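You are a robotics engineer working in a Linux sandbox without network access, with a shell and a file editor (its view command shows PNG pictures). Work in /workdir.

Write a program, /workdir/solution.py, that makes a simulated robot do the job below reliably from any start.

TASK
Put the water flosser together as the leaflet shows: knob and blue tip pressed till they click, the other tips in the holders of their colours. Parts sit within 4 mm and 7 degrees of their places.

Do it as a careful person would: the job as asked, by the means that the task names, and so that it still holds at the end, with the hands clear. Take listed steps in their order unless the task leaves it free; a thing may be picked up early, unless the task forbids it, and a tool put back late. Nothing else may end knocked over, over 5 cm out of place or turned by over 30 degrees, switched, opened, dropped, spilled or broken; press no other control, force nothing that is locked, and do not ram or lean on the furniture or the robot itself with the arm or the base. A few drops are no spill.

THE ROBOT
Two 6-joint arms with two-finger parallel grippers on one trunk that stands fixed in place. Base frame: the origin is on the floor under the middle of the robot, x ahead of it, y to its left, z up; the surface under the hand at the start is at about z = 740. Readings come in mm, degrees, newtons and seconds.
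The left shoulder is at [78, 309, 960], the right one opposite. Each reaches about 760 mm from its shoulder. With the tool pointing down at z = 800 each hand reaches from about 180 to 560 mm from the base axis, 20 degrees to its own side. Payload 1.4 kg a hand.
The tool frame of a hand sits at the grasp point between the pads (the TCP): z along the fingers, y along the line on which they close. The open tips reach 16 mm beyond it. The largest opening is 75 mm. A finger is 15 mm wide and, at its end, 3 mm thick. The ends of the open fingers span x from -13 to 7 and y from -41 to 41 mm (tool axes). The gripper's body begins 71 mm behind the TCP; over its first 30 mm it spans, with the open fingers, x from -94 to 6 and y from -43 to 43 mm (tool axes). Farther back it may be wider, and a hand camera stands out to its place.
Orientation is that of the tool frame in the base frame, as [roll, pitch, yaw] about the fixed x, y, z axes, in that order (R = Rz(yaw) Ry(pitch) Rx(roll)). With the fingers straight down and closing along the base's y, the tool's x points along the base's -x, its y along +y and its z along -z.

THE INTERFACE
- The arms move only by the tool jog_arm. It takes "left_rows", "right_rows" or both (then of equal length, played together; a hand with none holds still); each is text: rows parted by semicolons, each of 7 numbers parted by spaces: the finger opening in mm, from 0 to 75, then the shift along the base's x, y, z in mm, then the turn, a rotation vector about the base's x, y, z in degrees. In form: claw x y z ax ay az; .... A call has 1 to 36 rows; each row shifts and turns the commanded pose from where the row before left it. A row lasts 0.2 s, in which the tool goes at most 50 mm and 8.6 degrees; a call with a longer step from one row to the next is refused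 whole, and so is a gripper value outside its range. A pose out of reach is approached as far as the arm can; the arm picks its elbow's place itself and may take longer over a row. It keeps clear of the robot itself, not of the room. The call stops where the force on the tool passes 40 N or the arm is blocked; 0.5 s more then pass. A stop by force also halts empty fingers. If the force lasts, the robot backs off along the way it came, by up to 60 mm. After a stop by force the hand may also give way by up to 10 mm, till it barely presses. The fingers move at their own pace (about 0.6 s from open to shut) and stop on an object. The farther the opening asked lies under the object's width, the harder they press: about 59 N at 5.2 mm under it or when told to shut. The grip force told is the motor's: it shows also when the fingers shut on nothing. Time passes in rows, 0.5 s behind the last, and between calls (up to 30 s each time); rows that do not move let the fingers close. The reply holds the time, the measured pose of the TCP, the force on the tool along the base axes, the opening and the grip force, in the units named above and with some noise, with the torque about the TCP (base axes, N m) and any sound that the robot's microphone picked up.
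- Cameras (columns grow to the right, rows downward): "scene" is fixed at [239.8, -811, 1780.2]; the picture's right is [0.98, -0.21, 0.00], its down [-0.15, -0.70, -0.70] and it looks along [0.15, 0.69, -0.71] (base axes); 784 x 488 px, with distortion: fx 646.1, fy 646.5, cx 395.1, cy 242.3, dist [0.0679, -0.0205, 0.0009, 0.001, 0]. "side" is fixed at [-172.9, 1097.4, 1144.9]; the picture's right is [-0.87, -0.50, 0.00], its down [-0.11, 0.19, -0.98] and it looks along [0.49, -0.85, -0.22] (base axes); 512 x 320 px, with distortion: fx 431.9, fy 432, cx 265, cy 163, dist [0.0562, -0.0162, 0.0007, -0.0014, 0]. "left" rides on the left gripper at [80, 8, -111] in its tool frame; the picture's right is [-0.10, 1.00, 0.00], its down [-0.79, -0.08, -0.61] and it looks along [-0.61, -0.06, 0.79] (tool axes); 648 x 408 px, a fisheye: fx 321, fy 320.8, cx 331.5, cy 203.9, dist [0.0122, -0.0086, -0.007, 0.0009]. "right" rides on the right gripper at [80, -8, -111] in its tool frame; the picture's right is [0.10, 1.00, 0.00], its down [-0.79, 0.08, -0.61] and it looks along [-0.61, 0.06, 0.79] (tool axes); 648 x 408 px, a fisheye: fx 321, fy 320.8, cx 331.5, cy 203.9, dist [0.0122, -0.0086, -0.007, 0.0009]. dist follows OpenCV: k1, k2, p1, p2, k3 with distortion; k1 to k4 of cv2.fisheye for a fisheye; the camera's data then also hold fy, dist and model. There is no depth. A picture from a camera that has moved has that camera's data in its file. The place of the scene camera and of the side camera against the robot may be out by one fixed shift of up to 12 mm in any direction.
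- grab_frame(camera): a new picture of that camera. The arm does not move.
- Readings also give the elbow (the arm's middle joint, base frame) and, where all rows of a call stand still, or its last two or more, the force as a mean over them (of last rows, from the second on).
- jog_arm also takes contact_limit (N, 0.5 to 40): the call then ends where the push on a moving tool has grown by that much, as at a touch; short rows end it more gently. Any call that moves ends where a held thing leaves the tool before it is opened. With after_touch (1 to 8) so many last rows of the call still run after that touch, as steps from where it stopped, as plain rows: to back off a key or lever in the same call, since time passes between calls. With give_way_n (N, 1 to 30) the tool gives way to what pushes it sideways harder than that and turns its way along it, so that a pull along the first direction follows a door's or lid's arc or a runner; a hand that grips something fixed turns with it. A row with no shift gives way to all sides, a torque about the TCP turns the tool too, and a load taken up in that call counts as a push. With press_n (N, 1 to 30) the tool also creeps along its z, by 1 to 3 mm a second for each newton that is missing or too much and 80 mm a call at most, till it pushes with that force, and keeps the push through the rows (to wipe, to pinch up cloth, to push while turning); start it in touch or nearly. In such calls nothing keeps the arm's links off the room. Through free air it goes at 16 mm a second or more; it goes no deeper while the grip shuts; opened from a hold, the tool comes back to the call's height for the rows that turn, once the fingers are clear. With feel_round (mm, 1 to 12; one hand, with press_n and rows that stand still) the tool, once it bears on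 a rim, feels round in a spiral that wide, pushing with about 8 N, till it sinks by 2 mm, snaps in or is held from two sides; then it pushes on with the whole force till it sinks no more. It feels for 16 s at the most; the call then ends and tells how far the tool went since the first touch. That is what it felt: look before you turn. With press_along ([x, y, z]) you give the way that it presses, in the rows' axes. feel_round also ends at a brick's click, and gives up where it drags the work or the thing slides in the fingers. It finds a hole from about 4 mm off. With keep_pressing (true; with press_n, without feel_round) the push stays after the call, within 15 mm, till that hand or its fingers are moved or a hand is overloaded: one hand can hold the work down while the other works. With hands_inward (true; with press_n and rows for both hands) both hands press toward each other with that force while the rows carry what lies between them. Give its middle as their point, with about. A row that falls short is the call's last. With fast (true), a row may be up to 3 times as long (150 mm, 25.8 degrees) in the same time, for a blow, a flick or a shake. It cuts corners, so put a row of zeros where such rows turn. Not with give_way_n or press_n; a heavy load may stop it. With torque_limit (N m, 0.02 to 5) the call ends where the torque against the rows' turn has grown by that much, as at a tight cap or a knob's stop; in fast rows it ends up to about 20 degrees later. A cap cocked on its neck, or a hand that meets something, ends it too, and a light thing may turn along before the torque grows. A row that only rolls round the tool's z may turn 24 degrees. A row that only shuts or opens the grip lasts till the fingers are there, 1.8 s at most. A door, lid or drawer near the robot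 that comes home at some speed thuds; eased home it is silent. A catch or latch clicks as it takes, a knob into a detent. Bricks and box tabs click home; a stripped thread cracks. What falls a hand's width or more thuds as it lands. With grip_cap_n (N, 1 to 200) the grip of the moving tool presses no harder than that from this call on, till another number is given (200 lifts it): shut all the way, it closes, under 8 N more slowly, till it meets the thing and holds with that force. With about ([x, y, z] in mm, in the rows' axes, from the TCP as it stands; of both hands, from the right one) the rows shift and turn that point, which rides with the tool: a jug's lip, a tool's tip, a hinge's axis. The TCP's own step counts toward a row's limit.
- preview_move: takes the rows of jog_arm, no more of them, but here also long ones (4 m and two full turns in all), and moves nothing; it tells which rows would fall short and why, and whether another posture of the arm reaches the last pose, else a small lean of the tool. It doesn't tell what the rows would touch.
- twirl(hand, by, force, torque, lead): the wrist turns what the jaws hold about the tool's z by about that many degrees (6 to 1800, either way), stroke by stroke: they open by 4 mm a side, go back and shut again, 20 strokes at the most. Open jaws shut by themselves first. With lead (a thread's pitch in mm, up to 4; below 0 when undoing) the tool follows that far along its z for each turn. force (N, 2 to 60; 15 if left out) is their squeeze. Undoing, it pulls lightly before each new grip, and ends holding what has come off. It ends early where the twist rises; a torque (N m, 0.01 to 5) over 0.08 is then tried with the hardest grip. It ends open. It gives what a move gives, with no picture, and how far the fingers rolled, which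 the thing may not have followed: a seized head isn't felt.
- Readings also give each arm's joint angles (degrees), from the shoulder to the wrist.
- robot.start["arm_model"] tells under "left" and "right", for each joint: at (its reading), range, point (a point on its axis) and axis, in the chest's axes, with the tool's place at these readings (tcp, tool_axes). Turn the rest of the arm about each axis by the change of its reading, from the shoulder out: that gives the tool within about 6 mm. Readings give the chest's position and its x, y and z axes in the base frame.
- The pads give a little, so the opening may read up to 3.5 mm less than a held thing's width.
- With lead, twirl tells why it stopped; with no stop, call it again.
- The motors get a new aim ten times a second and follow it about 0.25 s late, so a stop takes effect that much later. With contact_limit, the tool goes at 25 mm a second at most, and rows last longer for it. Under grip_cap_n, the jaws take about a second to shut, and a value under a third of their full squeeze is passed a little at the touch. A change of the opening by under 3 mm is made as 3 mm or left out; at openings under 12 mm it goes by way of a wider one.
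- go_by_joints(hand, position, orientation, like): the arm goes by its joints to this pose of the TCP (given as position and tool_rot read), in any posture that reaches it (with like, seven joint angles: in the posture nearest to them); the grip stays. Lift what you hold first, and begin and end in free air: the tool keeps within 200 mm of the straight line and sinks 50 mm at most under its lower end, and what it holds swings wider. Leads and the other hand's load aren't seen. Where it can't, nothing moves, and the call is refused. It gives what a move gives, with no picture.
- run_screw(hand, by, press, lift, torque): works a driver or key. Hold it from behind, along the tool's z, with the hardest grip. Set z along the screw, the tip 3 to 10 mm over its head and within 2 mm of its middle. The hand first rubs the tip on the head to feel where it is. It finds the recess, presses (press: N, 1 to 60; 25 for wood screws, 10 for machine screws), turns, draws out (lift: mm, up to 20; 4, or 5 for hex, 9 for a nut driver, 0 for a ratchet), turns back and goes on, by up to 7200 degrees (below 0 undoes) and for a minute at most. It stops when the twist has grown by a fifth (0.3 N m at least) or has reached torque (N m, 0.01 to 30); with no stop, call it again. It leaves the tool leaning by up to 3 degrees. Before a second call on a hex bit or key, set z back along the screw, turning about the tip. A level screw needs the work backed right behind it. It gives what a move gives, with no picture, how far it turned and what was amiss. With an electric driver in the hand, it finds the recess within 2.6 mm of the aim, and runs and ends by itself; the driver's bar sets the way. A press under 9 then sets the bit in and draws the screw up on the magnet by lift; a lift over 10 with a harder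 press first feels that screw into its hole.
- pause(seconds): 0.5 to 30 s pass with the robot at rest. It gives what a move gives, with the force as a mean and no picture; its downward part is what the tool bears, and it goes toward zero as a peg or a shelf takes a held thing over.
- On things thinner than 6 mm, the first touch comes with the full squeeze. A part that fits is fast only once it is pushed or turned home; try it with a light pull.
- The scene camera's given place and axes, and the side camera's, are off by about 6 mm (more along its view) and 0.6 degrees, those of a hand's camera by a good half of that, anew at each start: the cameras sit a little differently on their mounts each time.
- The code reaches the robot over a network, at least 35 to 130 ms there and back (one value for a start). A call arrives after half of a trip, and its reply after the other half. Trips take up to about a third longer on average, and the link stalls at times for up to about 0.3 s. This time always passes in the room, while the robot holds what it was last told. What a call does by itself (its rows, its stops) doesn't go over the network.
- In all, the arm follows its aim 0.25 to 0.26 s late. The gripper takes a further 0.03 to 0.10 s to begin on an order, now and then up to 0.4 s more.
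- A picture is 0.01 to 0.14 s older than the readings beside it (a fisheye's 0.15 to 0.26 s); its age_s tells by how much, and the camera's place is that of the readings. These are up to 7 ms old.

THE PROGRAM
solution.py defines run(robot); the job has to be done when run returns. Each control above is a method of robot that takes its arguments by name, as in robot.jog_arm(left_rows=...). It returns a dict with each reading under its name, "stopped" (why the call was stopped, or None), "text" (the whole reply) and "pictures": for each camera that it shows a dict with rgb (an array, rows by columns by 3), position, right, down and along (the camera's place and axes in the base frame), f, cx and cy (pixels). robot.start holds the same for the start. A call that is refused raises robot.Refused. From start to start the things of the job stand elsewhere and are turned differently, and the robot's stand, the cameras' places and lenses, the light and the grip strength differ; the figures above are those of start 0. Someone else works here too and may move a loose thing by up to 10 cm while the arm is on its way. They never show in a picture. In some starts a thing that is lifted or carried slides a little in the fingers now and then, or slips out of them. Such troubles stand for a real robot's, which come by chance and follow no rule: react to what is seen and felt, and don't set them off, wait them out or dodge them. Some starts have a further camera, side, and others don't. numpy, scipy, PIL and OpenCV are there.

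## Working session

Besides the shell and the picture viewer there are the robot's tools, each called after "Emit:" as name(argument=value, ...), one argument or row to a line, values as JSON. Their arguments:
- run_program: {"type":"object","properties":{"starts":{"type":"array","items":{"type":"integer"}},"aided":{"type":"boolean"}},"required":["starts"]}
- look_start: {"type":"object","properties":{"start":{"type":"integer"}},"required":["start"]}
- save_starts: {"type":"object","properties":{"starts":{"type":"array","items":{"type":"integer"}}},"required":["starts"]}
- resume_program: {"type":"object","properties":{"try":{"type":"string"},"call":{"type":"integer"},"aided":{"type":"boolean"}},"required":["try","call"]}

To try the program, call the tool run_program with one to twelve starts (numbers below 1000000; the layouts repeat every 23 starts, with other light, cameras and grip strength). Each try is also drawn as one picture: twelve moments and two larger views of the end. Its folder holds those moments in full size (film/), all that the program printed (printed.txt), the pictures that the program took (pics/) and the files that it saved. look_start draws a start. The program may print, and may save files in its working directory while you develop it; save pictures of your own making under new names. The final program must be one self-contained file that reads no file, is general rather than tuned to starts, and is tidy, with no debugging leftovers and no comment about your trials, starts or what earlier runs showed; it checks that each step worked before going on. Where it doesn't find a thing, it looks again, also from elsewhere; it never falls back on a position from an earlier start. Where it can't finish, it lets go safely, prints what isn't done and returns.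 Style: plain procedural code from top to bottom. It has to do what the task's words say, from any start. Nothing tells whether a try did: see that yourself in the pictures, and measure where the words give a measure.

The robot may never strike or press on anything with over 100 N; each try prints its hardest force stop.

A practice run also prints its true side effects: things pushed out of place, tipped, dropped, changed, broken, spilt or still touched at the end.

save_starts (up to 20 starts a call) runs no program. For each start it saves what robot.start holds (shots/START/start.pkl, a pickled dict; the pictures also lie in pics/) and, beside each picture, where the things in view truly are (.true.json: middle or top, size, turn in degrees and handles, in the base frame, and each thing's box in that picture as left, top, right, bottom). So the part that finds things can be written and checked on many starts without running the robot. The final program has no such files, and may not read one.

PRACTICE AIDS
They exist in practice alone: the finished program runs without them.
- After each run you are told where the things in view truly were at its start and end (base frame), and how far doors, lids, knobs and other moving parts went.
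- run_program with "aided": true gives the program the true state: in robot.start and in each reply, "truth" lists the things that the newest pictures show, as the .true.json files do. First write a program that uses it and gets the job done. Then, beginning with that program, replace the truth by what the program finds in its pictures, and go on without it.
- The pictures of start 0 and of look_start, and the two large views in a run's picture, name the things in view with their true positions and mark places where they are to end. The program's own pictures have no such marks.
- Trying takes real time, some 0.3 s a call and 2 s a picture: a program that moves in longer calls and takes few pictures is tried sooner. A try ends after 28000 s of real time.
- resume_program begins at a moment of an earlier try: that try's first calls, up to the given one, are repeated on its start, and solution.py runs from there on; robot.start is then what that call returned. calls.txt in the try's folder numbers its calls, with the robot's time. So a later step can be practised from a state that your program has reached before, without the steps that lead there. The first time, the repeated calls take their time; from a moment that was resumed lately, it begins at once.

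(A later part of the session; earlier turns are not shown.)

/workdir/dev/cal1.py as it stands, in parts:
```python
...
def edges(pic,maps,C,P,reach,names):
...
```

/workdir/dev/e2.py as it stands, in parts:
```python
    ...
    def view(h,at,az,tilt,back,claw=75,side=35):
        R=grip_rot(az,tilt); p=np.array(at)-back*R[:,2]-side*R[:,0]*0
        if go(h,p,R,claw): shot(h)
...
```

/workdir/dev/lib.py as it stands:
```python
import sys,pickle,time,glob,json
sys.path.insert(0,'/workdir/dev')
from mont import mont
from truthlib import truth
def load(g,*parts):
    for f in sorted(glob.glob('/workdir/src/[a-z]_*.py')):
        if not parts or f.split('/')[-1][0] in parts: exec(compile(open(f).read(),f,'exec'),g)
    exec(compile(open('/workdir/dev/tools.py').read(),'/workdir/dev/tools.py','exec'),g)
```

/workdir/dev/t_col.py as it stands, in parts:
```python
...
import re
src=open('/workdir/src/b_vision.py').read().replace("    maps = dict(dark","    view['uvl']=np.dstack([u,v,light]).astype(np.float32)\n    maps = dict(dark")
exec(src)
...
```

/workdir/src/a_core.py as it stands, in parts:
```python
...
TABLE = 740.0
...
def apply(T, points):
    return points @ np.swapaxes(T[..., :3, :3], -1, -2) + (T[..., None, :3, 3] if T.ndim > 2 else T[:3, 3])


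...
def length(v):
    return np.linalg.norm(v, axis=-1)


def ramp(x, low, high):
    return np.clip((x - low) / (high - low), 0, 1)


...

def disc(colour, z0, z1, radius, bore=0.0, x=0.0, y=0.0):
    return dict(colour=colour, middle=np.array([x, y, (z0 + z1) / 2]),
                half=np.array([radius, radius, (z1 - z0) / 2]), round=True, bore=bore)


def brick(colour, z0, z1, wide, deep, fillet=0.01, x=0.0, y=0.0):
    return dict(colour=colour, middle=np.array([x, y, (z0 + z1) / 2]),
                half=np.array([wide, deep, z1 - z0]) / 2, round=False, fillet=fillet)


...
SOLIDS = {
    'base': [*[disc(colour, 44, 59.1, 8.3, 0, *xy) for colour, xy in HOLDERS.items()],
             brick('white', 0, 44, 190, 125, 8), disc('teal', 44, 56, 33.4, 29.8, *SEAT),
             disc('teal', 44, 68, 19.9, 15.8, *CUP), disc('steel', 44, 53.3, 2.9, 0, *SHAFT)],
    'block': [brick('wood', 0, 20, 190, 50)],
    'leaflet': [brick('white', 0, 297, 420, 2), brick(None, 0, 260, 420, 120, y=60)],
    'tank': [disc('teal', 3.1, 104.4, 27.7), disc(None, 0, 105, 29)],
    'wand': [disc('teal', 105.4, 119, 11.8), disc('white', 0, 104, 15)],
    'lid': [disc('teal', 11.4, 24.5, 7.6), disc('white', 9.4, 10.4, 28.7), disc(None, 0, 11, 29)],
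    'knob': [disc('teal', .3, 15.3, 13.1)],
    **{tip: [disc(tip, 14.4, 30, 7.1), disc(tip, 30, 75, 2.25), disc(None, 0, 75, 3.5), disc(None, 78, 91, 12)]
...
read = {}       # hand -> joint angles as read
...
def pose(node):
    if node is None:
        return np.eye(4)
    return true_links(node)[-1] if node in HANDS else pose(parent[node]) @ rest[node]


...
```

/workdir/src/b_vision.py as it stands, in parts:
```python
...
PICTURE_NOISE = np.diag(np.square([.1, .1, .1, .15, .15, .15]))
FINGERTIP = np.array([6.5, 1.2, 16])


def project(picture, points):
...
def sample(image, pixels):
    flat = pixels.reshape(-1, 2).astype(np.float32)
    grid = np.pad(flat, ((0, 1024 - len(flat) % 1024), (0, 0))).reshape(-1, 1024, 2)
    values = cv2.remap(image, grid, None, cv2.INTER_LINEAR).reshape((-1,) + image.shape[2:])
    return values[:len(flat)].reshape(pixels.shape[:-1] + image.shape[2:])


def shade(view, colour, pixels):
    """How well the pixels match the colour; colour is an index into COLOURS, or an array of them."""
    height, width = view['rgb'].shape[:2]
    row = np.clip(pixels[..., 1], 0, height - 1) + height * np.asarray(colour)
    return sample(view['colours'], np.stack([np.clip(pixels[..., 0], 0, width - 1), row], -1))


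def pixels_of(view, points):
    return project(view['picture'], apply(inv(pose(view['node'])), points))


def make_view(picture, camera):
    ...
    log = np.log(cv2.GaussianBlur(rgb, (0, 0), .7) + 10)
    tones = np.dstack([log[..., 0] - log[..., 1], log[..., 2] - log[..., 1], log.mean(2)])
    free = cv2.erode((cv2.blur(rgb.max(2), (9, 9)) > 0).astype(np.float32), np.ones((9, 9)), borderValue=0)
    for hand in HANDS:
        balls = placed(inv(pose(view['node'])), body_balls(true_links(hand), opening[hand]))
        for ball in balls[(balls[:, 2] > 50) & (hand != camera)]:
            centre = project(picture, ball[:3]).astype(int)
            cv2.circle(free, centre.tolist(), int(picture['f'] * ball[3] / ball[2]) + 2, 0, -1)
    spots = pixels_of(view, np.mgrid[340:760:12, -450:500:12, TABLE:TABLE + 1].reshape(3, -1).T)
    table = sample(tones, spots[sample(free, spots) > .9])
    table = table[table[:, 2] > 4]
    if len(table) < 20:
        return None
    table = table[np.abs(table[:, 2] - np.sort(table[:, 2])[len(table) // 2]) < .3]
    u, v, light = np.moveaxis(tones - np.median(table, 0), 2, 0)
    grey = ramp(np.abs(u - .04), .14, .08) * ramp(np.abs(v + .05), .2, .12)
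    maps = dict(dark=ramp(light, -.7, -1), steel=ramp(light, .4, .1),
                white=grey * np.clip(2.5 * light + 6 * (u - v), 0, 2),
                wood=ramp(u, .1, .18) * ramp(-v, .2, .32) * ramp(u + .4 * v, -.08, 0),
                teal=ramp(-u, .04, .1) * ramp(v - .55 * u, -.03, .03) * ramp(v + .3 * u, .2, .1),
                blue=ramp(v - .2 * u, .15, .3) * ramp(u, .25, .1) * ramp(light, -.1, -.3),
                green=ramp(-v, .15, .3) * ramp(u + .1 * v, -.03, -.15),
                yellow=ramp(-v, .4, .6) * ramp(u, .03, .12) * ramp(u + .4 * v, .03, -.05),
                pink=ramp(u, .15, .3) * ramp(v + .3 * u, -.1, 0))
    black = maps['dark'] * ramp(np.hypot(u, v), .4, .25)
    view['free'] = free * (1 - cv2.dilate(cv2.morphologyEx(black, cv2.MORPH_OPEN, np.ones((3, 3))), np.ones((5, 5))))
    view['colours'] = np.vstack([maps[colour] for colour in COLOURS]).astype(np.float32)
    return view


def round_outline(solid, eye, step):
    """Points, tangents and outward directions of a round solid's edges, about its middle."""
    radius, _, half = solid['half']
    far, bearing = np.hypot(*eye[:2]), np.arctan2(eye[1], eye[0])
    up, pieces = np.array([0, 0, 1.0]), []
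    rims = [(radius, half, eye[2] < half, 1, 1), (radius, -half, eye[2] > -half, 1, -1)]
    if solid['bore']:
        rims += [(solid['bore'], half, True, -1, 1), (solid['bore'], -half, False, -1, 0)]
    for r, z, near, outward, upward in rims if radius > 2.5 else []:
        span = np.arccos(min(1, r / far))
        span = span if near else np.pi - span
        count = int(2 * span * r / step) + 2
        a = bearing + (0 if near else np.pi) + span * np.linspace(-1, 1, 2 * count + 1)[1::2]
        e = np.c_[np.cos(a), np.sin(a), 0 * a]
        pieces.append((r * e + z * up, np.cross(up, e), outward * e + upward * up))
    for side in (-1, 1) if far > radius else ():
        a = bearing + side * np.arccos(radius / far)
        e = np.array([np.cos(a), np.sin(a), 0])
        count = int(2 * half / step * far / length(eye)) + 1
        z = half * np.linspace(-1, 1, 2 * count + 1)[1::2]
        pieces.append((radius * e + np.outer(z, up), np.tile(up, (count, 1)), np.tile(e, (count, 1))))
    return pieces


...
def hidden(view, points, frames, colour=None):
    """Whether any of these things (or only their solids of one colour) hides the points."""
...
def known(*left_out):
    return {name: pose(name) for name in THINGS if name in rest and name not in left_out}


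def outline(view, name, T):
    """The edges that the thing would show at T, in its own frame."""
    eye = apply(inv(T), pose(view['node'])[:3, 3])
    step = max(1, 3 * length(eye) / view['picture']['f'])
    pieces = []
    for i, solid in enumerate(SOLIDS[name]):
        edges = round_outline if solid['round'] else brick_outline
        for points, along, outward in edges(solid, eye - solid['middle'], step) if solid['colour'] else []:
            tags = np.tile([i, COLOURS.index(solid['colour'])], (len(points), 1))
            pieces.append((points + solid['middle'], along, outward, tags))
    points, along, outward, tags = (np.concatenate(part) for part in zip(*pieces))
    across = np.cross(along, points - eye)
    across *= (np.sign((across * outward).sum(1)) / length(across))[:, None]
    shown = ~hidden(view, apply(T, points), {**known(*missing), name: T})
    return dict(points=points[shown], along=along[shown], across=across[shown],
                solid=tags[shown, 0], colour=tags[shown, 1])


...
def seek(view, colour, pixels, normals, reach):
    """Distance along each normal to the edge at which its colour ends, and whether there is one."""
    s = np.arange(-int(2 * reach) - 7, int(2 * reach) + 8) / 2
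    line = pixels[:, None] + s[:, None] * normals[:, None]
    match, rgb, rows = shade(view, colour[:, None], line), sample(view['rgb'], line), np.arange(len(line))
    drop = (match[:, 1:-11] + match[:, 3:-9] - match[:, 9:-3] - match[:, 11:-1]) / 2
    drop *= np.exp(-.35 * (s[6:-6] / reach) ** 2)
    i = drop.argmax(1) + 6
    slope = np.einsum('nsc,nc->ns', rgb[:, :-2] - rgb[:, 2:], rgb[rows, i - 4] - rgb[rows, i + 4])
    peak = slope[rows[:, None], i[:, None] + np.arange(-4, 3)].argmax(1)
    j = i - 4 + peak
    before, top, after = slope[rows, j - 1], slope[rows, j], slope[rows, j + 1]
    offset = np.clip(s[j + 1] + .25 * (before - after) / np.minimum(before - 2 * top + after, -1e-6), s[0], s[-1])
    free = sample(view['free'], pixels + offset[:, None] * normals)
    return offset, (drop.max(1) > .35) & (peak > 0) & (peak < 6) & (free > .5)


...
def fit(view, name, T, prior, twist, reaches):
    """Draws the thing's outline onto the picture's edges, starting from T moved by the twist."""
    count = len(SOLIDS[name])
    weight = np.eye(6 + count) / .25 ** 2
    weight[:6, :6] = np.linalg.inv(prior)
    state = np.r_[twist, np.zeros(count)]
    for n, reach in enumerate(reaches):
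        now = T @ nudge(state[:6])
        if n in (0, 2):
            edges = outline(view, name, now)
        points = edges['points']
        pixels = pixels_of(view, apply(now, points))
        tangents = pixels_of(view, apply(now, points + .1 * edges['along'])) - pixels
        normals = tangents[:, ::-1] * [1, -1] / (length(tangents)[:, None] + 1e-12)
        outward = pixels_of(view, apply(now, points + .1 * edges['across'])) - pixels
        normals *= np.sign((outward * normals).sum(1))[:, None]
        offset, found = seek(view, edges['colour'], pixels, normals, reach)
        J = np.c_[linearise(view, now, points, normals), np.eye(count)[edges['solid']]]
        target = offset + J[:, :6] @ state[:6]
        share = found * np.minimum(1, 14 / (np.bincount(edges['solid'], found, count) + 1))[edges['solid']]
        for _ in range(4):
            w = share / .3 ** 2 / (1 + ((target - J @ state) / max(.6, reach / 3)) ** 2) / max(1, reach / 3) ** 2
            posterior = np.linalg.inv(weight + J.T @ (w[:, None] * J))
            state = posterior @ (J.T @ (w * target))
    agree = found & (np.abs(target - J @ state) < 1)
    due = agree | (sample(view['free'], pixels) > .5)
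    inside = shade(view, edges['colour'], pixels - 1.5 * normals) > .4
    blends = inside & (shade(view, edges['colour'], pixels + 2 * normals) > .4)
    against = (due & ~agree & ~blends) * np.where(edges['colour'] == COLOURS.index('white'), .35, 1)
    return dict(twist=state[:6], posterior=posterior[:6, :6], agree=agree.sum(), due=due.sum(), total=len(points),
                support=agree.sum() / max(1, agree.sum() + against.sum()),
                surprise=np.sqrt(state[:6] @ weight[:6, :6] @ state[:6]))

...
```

```bash
cd /workdir; df -h . | tail -1; ls runs/006_start0 runs/006_start0/pics | head -24; head -c 900 runs/007_start0/calls.txt; cd src; python - <<'E'
s=open('a_core.py').read()
s=s.replace('''def disc(colour, z0, z1, radius, bore=0.0, x=0.0, y=0.0):
    return dict(colour=colour, middle=np.array([x, y, (z0 + z1) / 2]),
                half=np.array([radius, radius, (z1 - z0) / 2]), round=True, bore=bore)
''','''def disc(colour, z0, z1, radius, bore=0.0, x=0.0, y=0.0, blur=0.0):
    return dict(colour=colour, middle=np.array([x, y, (z0 + z1) / 2]),
                half=np.array([radius, radius, (z1 - z0) / 2]), round=True, bore=bore, blur=blur)
''').replace("round=False, fillet=fillet)","round=False, fillet=fillet, blur=0.0)")
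s=s.replace("[disc('teal', 3.1, 104.4, 27.7), disc(None, 0, 105, 29)]","[disc('teal', 2, 104.6, 28, blur=.9), disc('steel', 3, 3.5, 6), disc(None, 0, 105, 29)]")
s=s.replace("[disc('teal', .3, 15.3, 13.1)]","[disc('teal', .3, 15.3, 13.1, blur=.25)]")
s=s.replace("disc('white', 0, 104, 15)]","disc('white', 0, 103, 15)]")
open('a_core.py','w').write(s)
s=open('b_vision.py').read()
s=s.replace("""    table = sample(tones, spots[sample(free, spots) > .9])
    table = table[table[:, 2] > 4]
    if len(table) < 20:
        return None
    table = table[np.abs(table[:, 2] - np.sort(table[:, 2])[len(table) // 2]) < .3]
    u, v, light = np.moveaxis(tones - np.median(table, 0), 2, 0)
""","""    table = sample(tones, spots[sample(free, spots) > .9])
    table = table[table[:, 2] > 4]
    if len(table) > 60:
        middling = np.abs(table[:, 2] - np.sort(table[:, 2])[len(table) // 2]) < .3
        table_tone[camera] = np.median(table[middling], 0)
    u, v, light = np.moveaxis(tones - table_tone.get(camera, np.median(tones, (0, 1))), 2, 0)
""")
s=s.replace("""    spots = pixels_of(view, np.mgrid[340:760:12, -450:500:12, TABLE:TABLE + 1].reshape(3, -1).T)
""","""    spots = np.mgrid[340:760:12, -450:500:12, TABLE:TABLE + 1].reshape(3, -1).T
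    spots = pixels_of(view, spots[~hidden(view, spots, known(*missing))])
""")
s=s.replace("FINGERTIP = np.array([6.5, 1.2, 16])\n","FINGERTIP = np.array([6.5, 1.2, 16])\ntable_tone = {}     # camera -> the table's colour in its last picture that showed enough of it\n")
s=s.replace("steel=ramp(light, .4, .1)","steel=np.clip(1.5 - 3 * light, 0, 5)")
a=s.index("    black = maps"); b=s.index("    view['colours']")
s=s[:a]+'''    black = ((maps['dark'] > .5) & (np.hypot(u, v) < .33)).astype(np.uint8)
    _, patches, stats, _ = cv2.connectedComponentsWithStats(cv2.morphologyEx(black, cv2.MORPH_OPEN, np.ones((3, 3))))
    black = (patches > 0) & (stats[patches, cv2.CC_STAT_AREA] > 900)
    view['free'] = free * (1 - cv2.dilate(black.astype(np.float32), np.ones((5, 5))))
'''+s[b:]
s=s.replace("""    shown = ~hidden(view, apply(T, points), {**known(*missing), name: T})
""","""    shown = ~hidden(view, apply(T, points), known(name, *missing) | ({} if name == 'tank' else {name: T}))
""")
s=s.replace("""    offset = np.clip(s[j + 1] + .25 * (before - after) / np.minimum(before - 2 * top + after, -1e-6), s[0], s[-1])
""","""    offset = s[j + 1] + .25 * (before - after) / np.minimum(before - 2 * top + after, -1e-6)
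    offset = np.where((peak > 0) & (peak < 6), offset, s[i])
""").replace("(drop.max(1) > .35) & (peak > 0) & (peak < 6) & (free > .5)","(drop.max(1) > .35) & (free > .5)")
s=s.replace("""    count = len(SOLIDS[name])
    weight = np.eye(6 + count) / .25 ** 2
""","""    count = len(SOLIDS[name])
    scale = view['picture']['f'] / length(T[:3, 3] - pose(view['node'])[:3, 3])
    noise = np.hypot(.3, [solid['blur'] * scale / 2 for solid in SOLIDS[name]])
    weight = np.diag(np.r_[np.zeros(6), noise ** -2])
""")
s=s.replace("""        for _ in range(4):
            w = share / .3 ** 2 / (1 + ((target - J @ state) / max(.6, reach / 3)) ** 2) / max(1, reach / 3) ** 2
""","""        sigma = np.maximum(noise[edges['solid']], reach / 8)
        for _ in range(4):
            w = share / (sigma ** 2 + ((target - J @ state) / 2.2) ** 2)
""")
s=s.replace("agree = found & (np.abs(target - J @ state) < 1)","agree = found & (np.abs(target - J @ state) < 3.3 * sigma)")
s=s.replace("for r, z, near, outward, upward in rims if radius > 2.5 else []:","for r, z, near, outward, upward in rims if radius > 2.5 else ():")
open('b_vision.py','w').write(s)
E
cd ../dev; python t_trk.py | cut -c1-250
```

```text
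/dev/vda        252G  1.7G   80G   3% /
runs/006_start0:
calls.txt
film
film.png
fr.pkl
log.pkl
pics
printed.txt
solution.py

runs/006_start0/pics:
000_left.json
000_left.png
000_right.json
000_right.png
000_scene.json
000_scene.png
000_side.json
000_side.png
003_left.json
003_left.png
007_left.json
007_left.png
010_left.json
1 2.0 s jog_arm
2 3.3 s jog_arm
3 3.4 s grab_frame
4 5.2 s jog_arm
5 5.3 s grab_frame
6 7.0 s jog_arm
7 7.1 s grab_frame
8 8.8 s jog_arm
9 8.9 s grab_frame
10 10.6 s jog_arm
11 10.7 s grab_frame
12 12.3 s jog_arm
13 12.5 s grab_frame
14 12.6 s grab_frame
15 14.3 s jog_arm
16 15.3 s jog_arm
17 16.8 s jog_arm
18 18.6 s jog_arm
19 19.8 s jog_arm
20 20.7 s jog_arm
21 21.5 s jog_arm
22 22.3 s jog_arm
23 23.2 s jog_arm
24 24.0 s jog_arm
25 24.9 s jog_arm
26 25.7 s jog_arm
27 26.6 s jog_arm
28 27.4 s jog_arm
29 29.0 s jog_arm
30 30.9 s jog_arm
31 32.1 s jog_arm
32 32.9 s jog_arm
33 33.8 s jog_arm
34 34.6 s jog_arm
35 35.5 s jog_arm
36 36.3 s jog_arm
37 37.1 s jog_arm
38 38.0 s jog_arm
39 38.8 s jog_arm
40 39.7 s jog_arm
41 41.3 s jog_arm
0 0.24 base:0.97/1.4/3.2 block:0.94/1.1/0.6 tank:0.96/1.5/0.7 wand:0.86/3.0/1.7 blue:1.00/1.1/0.3 green:1.00/0.4/0.1 yellow:1.00/1.6/0.7 pink:0.94/1.1/0.4
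1 0.29 base:0.97/0.9/0.4 block:0.92/0.6/0.2 leaflet:0.92/1.7/1.6 tank:0.86/1.6/0.4 wand:0.67/0.5/0.2? wand:0.79/1.0/6.5? blue:1.00/0.5/0.1 green:1.00/0.3/0.1 yellow:0.97/0.4/0.1 pink:0.93/1.2/0.2
2 0.22 base:0.97/1.3/1.2 block:0.95/1.7/0.6 leaflet:1.00/1.5/1.2 tank:1.00/1.9/0.7 wand:0.93/2.8/1.1 knob:0.91/1.2/0.3 yellow:0.95/0.9/0.2 pink:1.00/0.2/0.0
3 0.22 base:0.91/0.9/1.3 block:0.97/1.5/0.5 wand:0.94/3.4/1.8 blue:1.00/1.6/0.4 green:1.00/2.7/0.6 yellow:0.98/1.8/0.5 pink:0.96/2.3/0.4
4 0.21 base:0.97/1.3/1.7 block:0.87/0.6/0.2 tank:1.00/2.1/1.0 knob:0.93/1.2/0.5 green:0.97/2.3/0.2 pink:1.00/2.2/0.2
5 0.23 base:0.98/1.1/1.3 block:0.94/0.4/0.1 leaflet:0.97/0.5/0.3 tank:1.00/2.7/1.2 wand:0.90/3.6/1.2 blue:0.98/1.1/0.2 green:1.00/1.3/0.1 yellow:1.00/0.4/0.1
6 0.26 base:0.94/1.3/1.7 block:0.87/1.1/0.4 leaflet:1.00/1.1/0.9 tank:0.81/2.1/0.5 wand:0.90/2.0/0.6 lid:1.00/2.9/2.3 blue:1.00/0.8/0.2 green:1.00/1.1/0.1 yellow:1.00/0.7/0.1 pink:1.00/0.5/0.1
7 0.24 base:0.95/1.3/1.1 block:0.94/1.0/0.3 leaflet:0.99/0.7/0.5 tank:0.86/3.6/0.9 wand:0.92/1.4/0.4 knob:1.00/0.6/0.1 blue:1.00/0.7/0.1 yellow:0.98/0.5/0.1 pink:0.96/1.0/0.0
8 0.26 base:0.93/1.2/0.9 block:0.98/1.1/0.2 leaflet:0.99/0.7/0.3 tank:1.00/0.6/0.2 wand:0.86/1.5/0.4 lid:0.98/2.3/1.3 knob:1.00/1.3/0.3 green:1.00/0.4/0.1 yellow:1.00/0.7/0.1 pink:1.00/0.9/0.1
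9 0.25 base:0.93/1.1/1.2 block:0.90/0.9/0.3 leaflet:0.98/0.6/0.4 tank:0.90/1.4/0.4 wand:0.81/2.6/0.7 knob:0.97/0.8/0.1 blue:1.00/1.9/0.3 green:1.00/1.6/0.2 yellow:0.96/1.7/0.2 pink:0.98/0.7/0.1
10 0.21 base:0.96/1.8/3.5 block:1.00/1.0/0.2 leaflet:1.00/0.6/0.3 tank:0.92/1.6/0.4 blue:1.00/1.3/0.2 green:0.98/0.7/0.1 pink:1.00/1.5/0.2
{'base': array([ 0., -0.,  0.]), 'tank': array([-2.02, -0.63, -0.09]), 'lid': array([-2.32,  3.11, -0.36]), 'wand': array([-1.8 , -1.41, -0.44]), 'pink': array([-0.83, -0.27, -0.26]), 'yellow': array([-1.18, -0.75, -0.21]), 'green': array([-1.33,  0.
11 0.22 block:0.95/1.7/2.8 leaflet:0.98/0.5/0.4 tank:0.92/1.0/0.3 wand:0.78/1.1/0.3 knob:1.00/1.4/0.3 blue:1.00/0.4/0.1 green:0.96/0.4/0.1 yellow:1.00/0.4/0.0 pink:0.98/0.3/0.0
12 0.25 base:0.99/2.3/1.3 block:0.92/1.3/0.8 leaflet:0.94/0.7/0.4 tank:1.00/2.1/0.7 wand:0.86/1.7/0.4 knob:0.67/1.3/0.3 blue:1.00/1.2/0.2 green:1.00/1.0/0.0 yellow:1.00/1.2/0.2 pink:0.95/0.6/0.1
13 0.28 base:0.97/1.1/1.4 block:0.97/2.0/1.1 leaflet:0.99/1.6/0.9 tank:0.89/2.1/0.6 wand:0.74/1.4/0.4 lid:0.94/4.3/1.9 knob:0.71/1.1/0.2 blue:0.99/1.3/0.1 green:0.99/1.5/0.2 yellow:0.96/1.2/0.2 pink:0.97/0.9/0.1
14 0.31 base:0.96/2.3/2.4 block:0.97/1.6/0.4 leaflet:0.92/0.6/0.4 wand:0.70/1.1/0.2 knob:1.00/1.7/0.3 blue:0.99/1.4/0.2 green:0.98/2.2/0.2 yellow:0.99/1.7/0.3 pink:0.70/10.7/0.9? pink:0.90/8.6/2.6?
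15 0.42 base:0.97/0.8/0.7 block:0.78/6.3/2.8 block:0.79/0.6/2.5 leaflet:1.00/1.1/1.4 wand:0.94/2.5/0.7 knob:0.94/0.8/0.2 blue:0.92/10.4/1.7 blue:0.98/0.5/2.5 green:0.89/13.5/2.2 green:1.00/1.0/3.4 yellow:0.90/6.6/0.9 yellow:0.90/1.0/1.6 pink:0.04/1.8
16 0.26 base:0.98/0.5/0.8 block:0.95/1.7/0.9 leaflet:0.81/1.9/2.3 tank:0.98/1.6/0.7 wand:0.89/1.6/0.1 blue:1.00/0.6/0.2 green:1.00/1.3/0.2 yellow:1.00/1.5/0.9 pink:0.95/0.9/0.2
17 0.15 leaflet:1.00/1.7/4.6 wand:0.96/0.8/0.2
18 0.16 leaflet:1.00/1.4/4.1 wand:0.89/1.6/0.8 knob:0.94/1.0/0.3
19 0.26 block:0.90/1.6/2.9 block:1.00/0.8/4.0 leaflet:0.96/1.2/2.5 wand:0.97/2.5/0.7 blue:1.00/0.2/0.2 yellow:1.00/0.5/0.2
20 0.16 leaflet:0.97/0.8/1.9 tank:1.00/0.5/0.4 wand:0.96/2.0/0.6 knob:1.00/2.4/1.1
21 0.25 block:1.00/2.6/4.2 leaflet:0.86/0.9/1.0 tank:0.99/2.8/1.5 wand:0.80/3.0/1.0 lid:0.99/2.0/1.4 knob:0.96/2.2/0.4 blue:0.74/0.9/0.3 green:1.00/0.6/0.0 yellow:0.92/1.3/0.3
22 0.22 block:1.00/0.9/0.3 leaflet:0.90/0.7/0.8 tank:0.76/2.0/1.1 wand:0.68/1.2/0.5 wand:0.80/0.5/3.9 knob:1.00/1.1/0.3
23 0.33 block:1.00/1.5/2.1 leaflet:0.99/2.1/3.7 tank:1.00/3.1/2.3 wand:0.28/2.1/1.0? wand:0.40/0.2/1.2? knob:0.93/1.5/0.4 pink:0.95/4.4/1.1
24 0.24 block:1.00/1.3/2.8 leaflet:1.00/0.8/0.9 tank:0.93/2.6/0.9 wand:0.90/3.5/1.1 lid:0.96/2.9/2.6 knob:1.00/0.3/0.1 blue:0.67/1.4/0.1 green:0.79/1.4/0.2 yellow:0.58/1.1/0.3? yellow:0.53/0.2/1.2? pink:1.00/1.3/0.2
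25 0.23 block:0.93/0.8/1.6 leaflet:0.98/1.2/0.9 tank:0.98/0.8/0.4 wand:0.95/2.3/0.8 lid:0.99/1.1/0.6 knob:0.97/1.1/0.2 blue:1.00/1.4/0.4 green:1.00/0.9/0.2 yellow:1.00/0.8/0.2 pink:0.98/1.1/0.2
26 0.22 block:0.88/1.0/1.3 leaflet:0.99/1.0/0.4 tank:0.74/1.0/0.3 wand:0.90/1.3/0.4 lid:1.00/2.6/1.1 knob:0.97/0.2/0.0 blue:1.00/1.8/0.4 green:1.00/0.8/0.2 pink:1.00/0.8/0.1
{'base': array([ 0., -0.,  0.]), 'tank': array([-1.84, -0.15,  0.43]), 'lid': array([-1.91,  3.05, -0.67]), 'wand': array([-0.85, -5.78, -0.89]), 'pink': array([-3.18, -4.13, -0.44]), 'yellow': array([-2.12, -2.18, -0.28]), 'green': array([-3.13, -2.
27 0.20 leaflet:1.00/1.4/4.8 tank:0.94/2.5/3.0 wand:0.84/5.6/3.0 lid:1.00/1.7/1.3 knob:1.00/2.7/0.8
28 0.18 leaflet:0.99/0.4/0.5 wand:0.92/2.9/1.9 lid:0.99/1.9/1.5 knob:1.00/3.9/1.6
29 0.17 leaflet:1.00/0.3/0.1 lid:0.97/2.8/2.0 knob:1.00/2.5/1.6
30 0.19 leaflet:0.97/0.7/1.2 wand:0.70/3.0/3.0 wand:0.90/2.9/19.0 lid:0.97/1.5/1.6 knob:1.00/2.8/1.4
31 0.15 leaflet:1.00/1.4/2.1 tank:0.90/1.2/1.2 lid:1.00/1.0/0.5 knob:0.92/0.8/0.2
32 0.13 leaflet:0.99/1.2/0.4 tank:0.96/1.1/0.4 lid:1.00/0.6/0.1 knob:1.00/1.1/0.2
33 0.13 leaflet:1.00/1.1/0.3 tank:0.96/1.2/0.4 lid:1.00/1.6/0.3 knob:1.00/0.8/0.2
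34 0.13 leaflet:1.00/0.3/0.1 tank:0.94/2.7/0.7 lid:0.99/0.6/0.1 knob:1.00/1.0/0.2
35 0.20 base:0.93/3.2/0.8 block:0.84/1.0/0.2 leaflet:1.00/3.3/1.2 wand:0.84/5.1/20.5 lid:1.00/3.0/1.2 blue:0.65/0.9/0.2 green:0.91/0.7/0.1 yellow:0.64/0.6/0.1 pink:0.87/0.6/0.1
{'base': array([ 0., -0.,  0.]), 'tank': array([-1.78, -0.09,  0.59]), 'lid': array([-2.1 ,  3.14, -0.55]), 'wand': array([ 8.34, -3.72,  1.05]), 'pink': array([-3.24, -4.02, -0.34]), 'yellow': array([-2.24, -2.01, -0.16]), 'green': array([-3.21, -2.
{'left offset': array([-0.08, -0.09,  0.09,  2.47, -0.28, -2.03]), 'left sag': array([ 0.  ,  0.62,  0.66,  3.42, -1.66,  0.  ]), 'left wobble': array([-0.  ,  0.  ,  0.02,  0.  , -0.01,  0.  ]), 'right offset': array([-0.1 , -0.02,  0.25, -2.16,  0.
```

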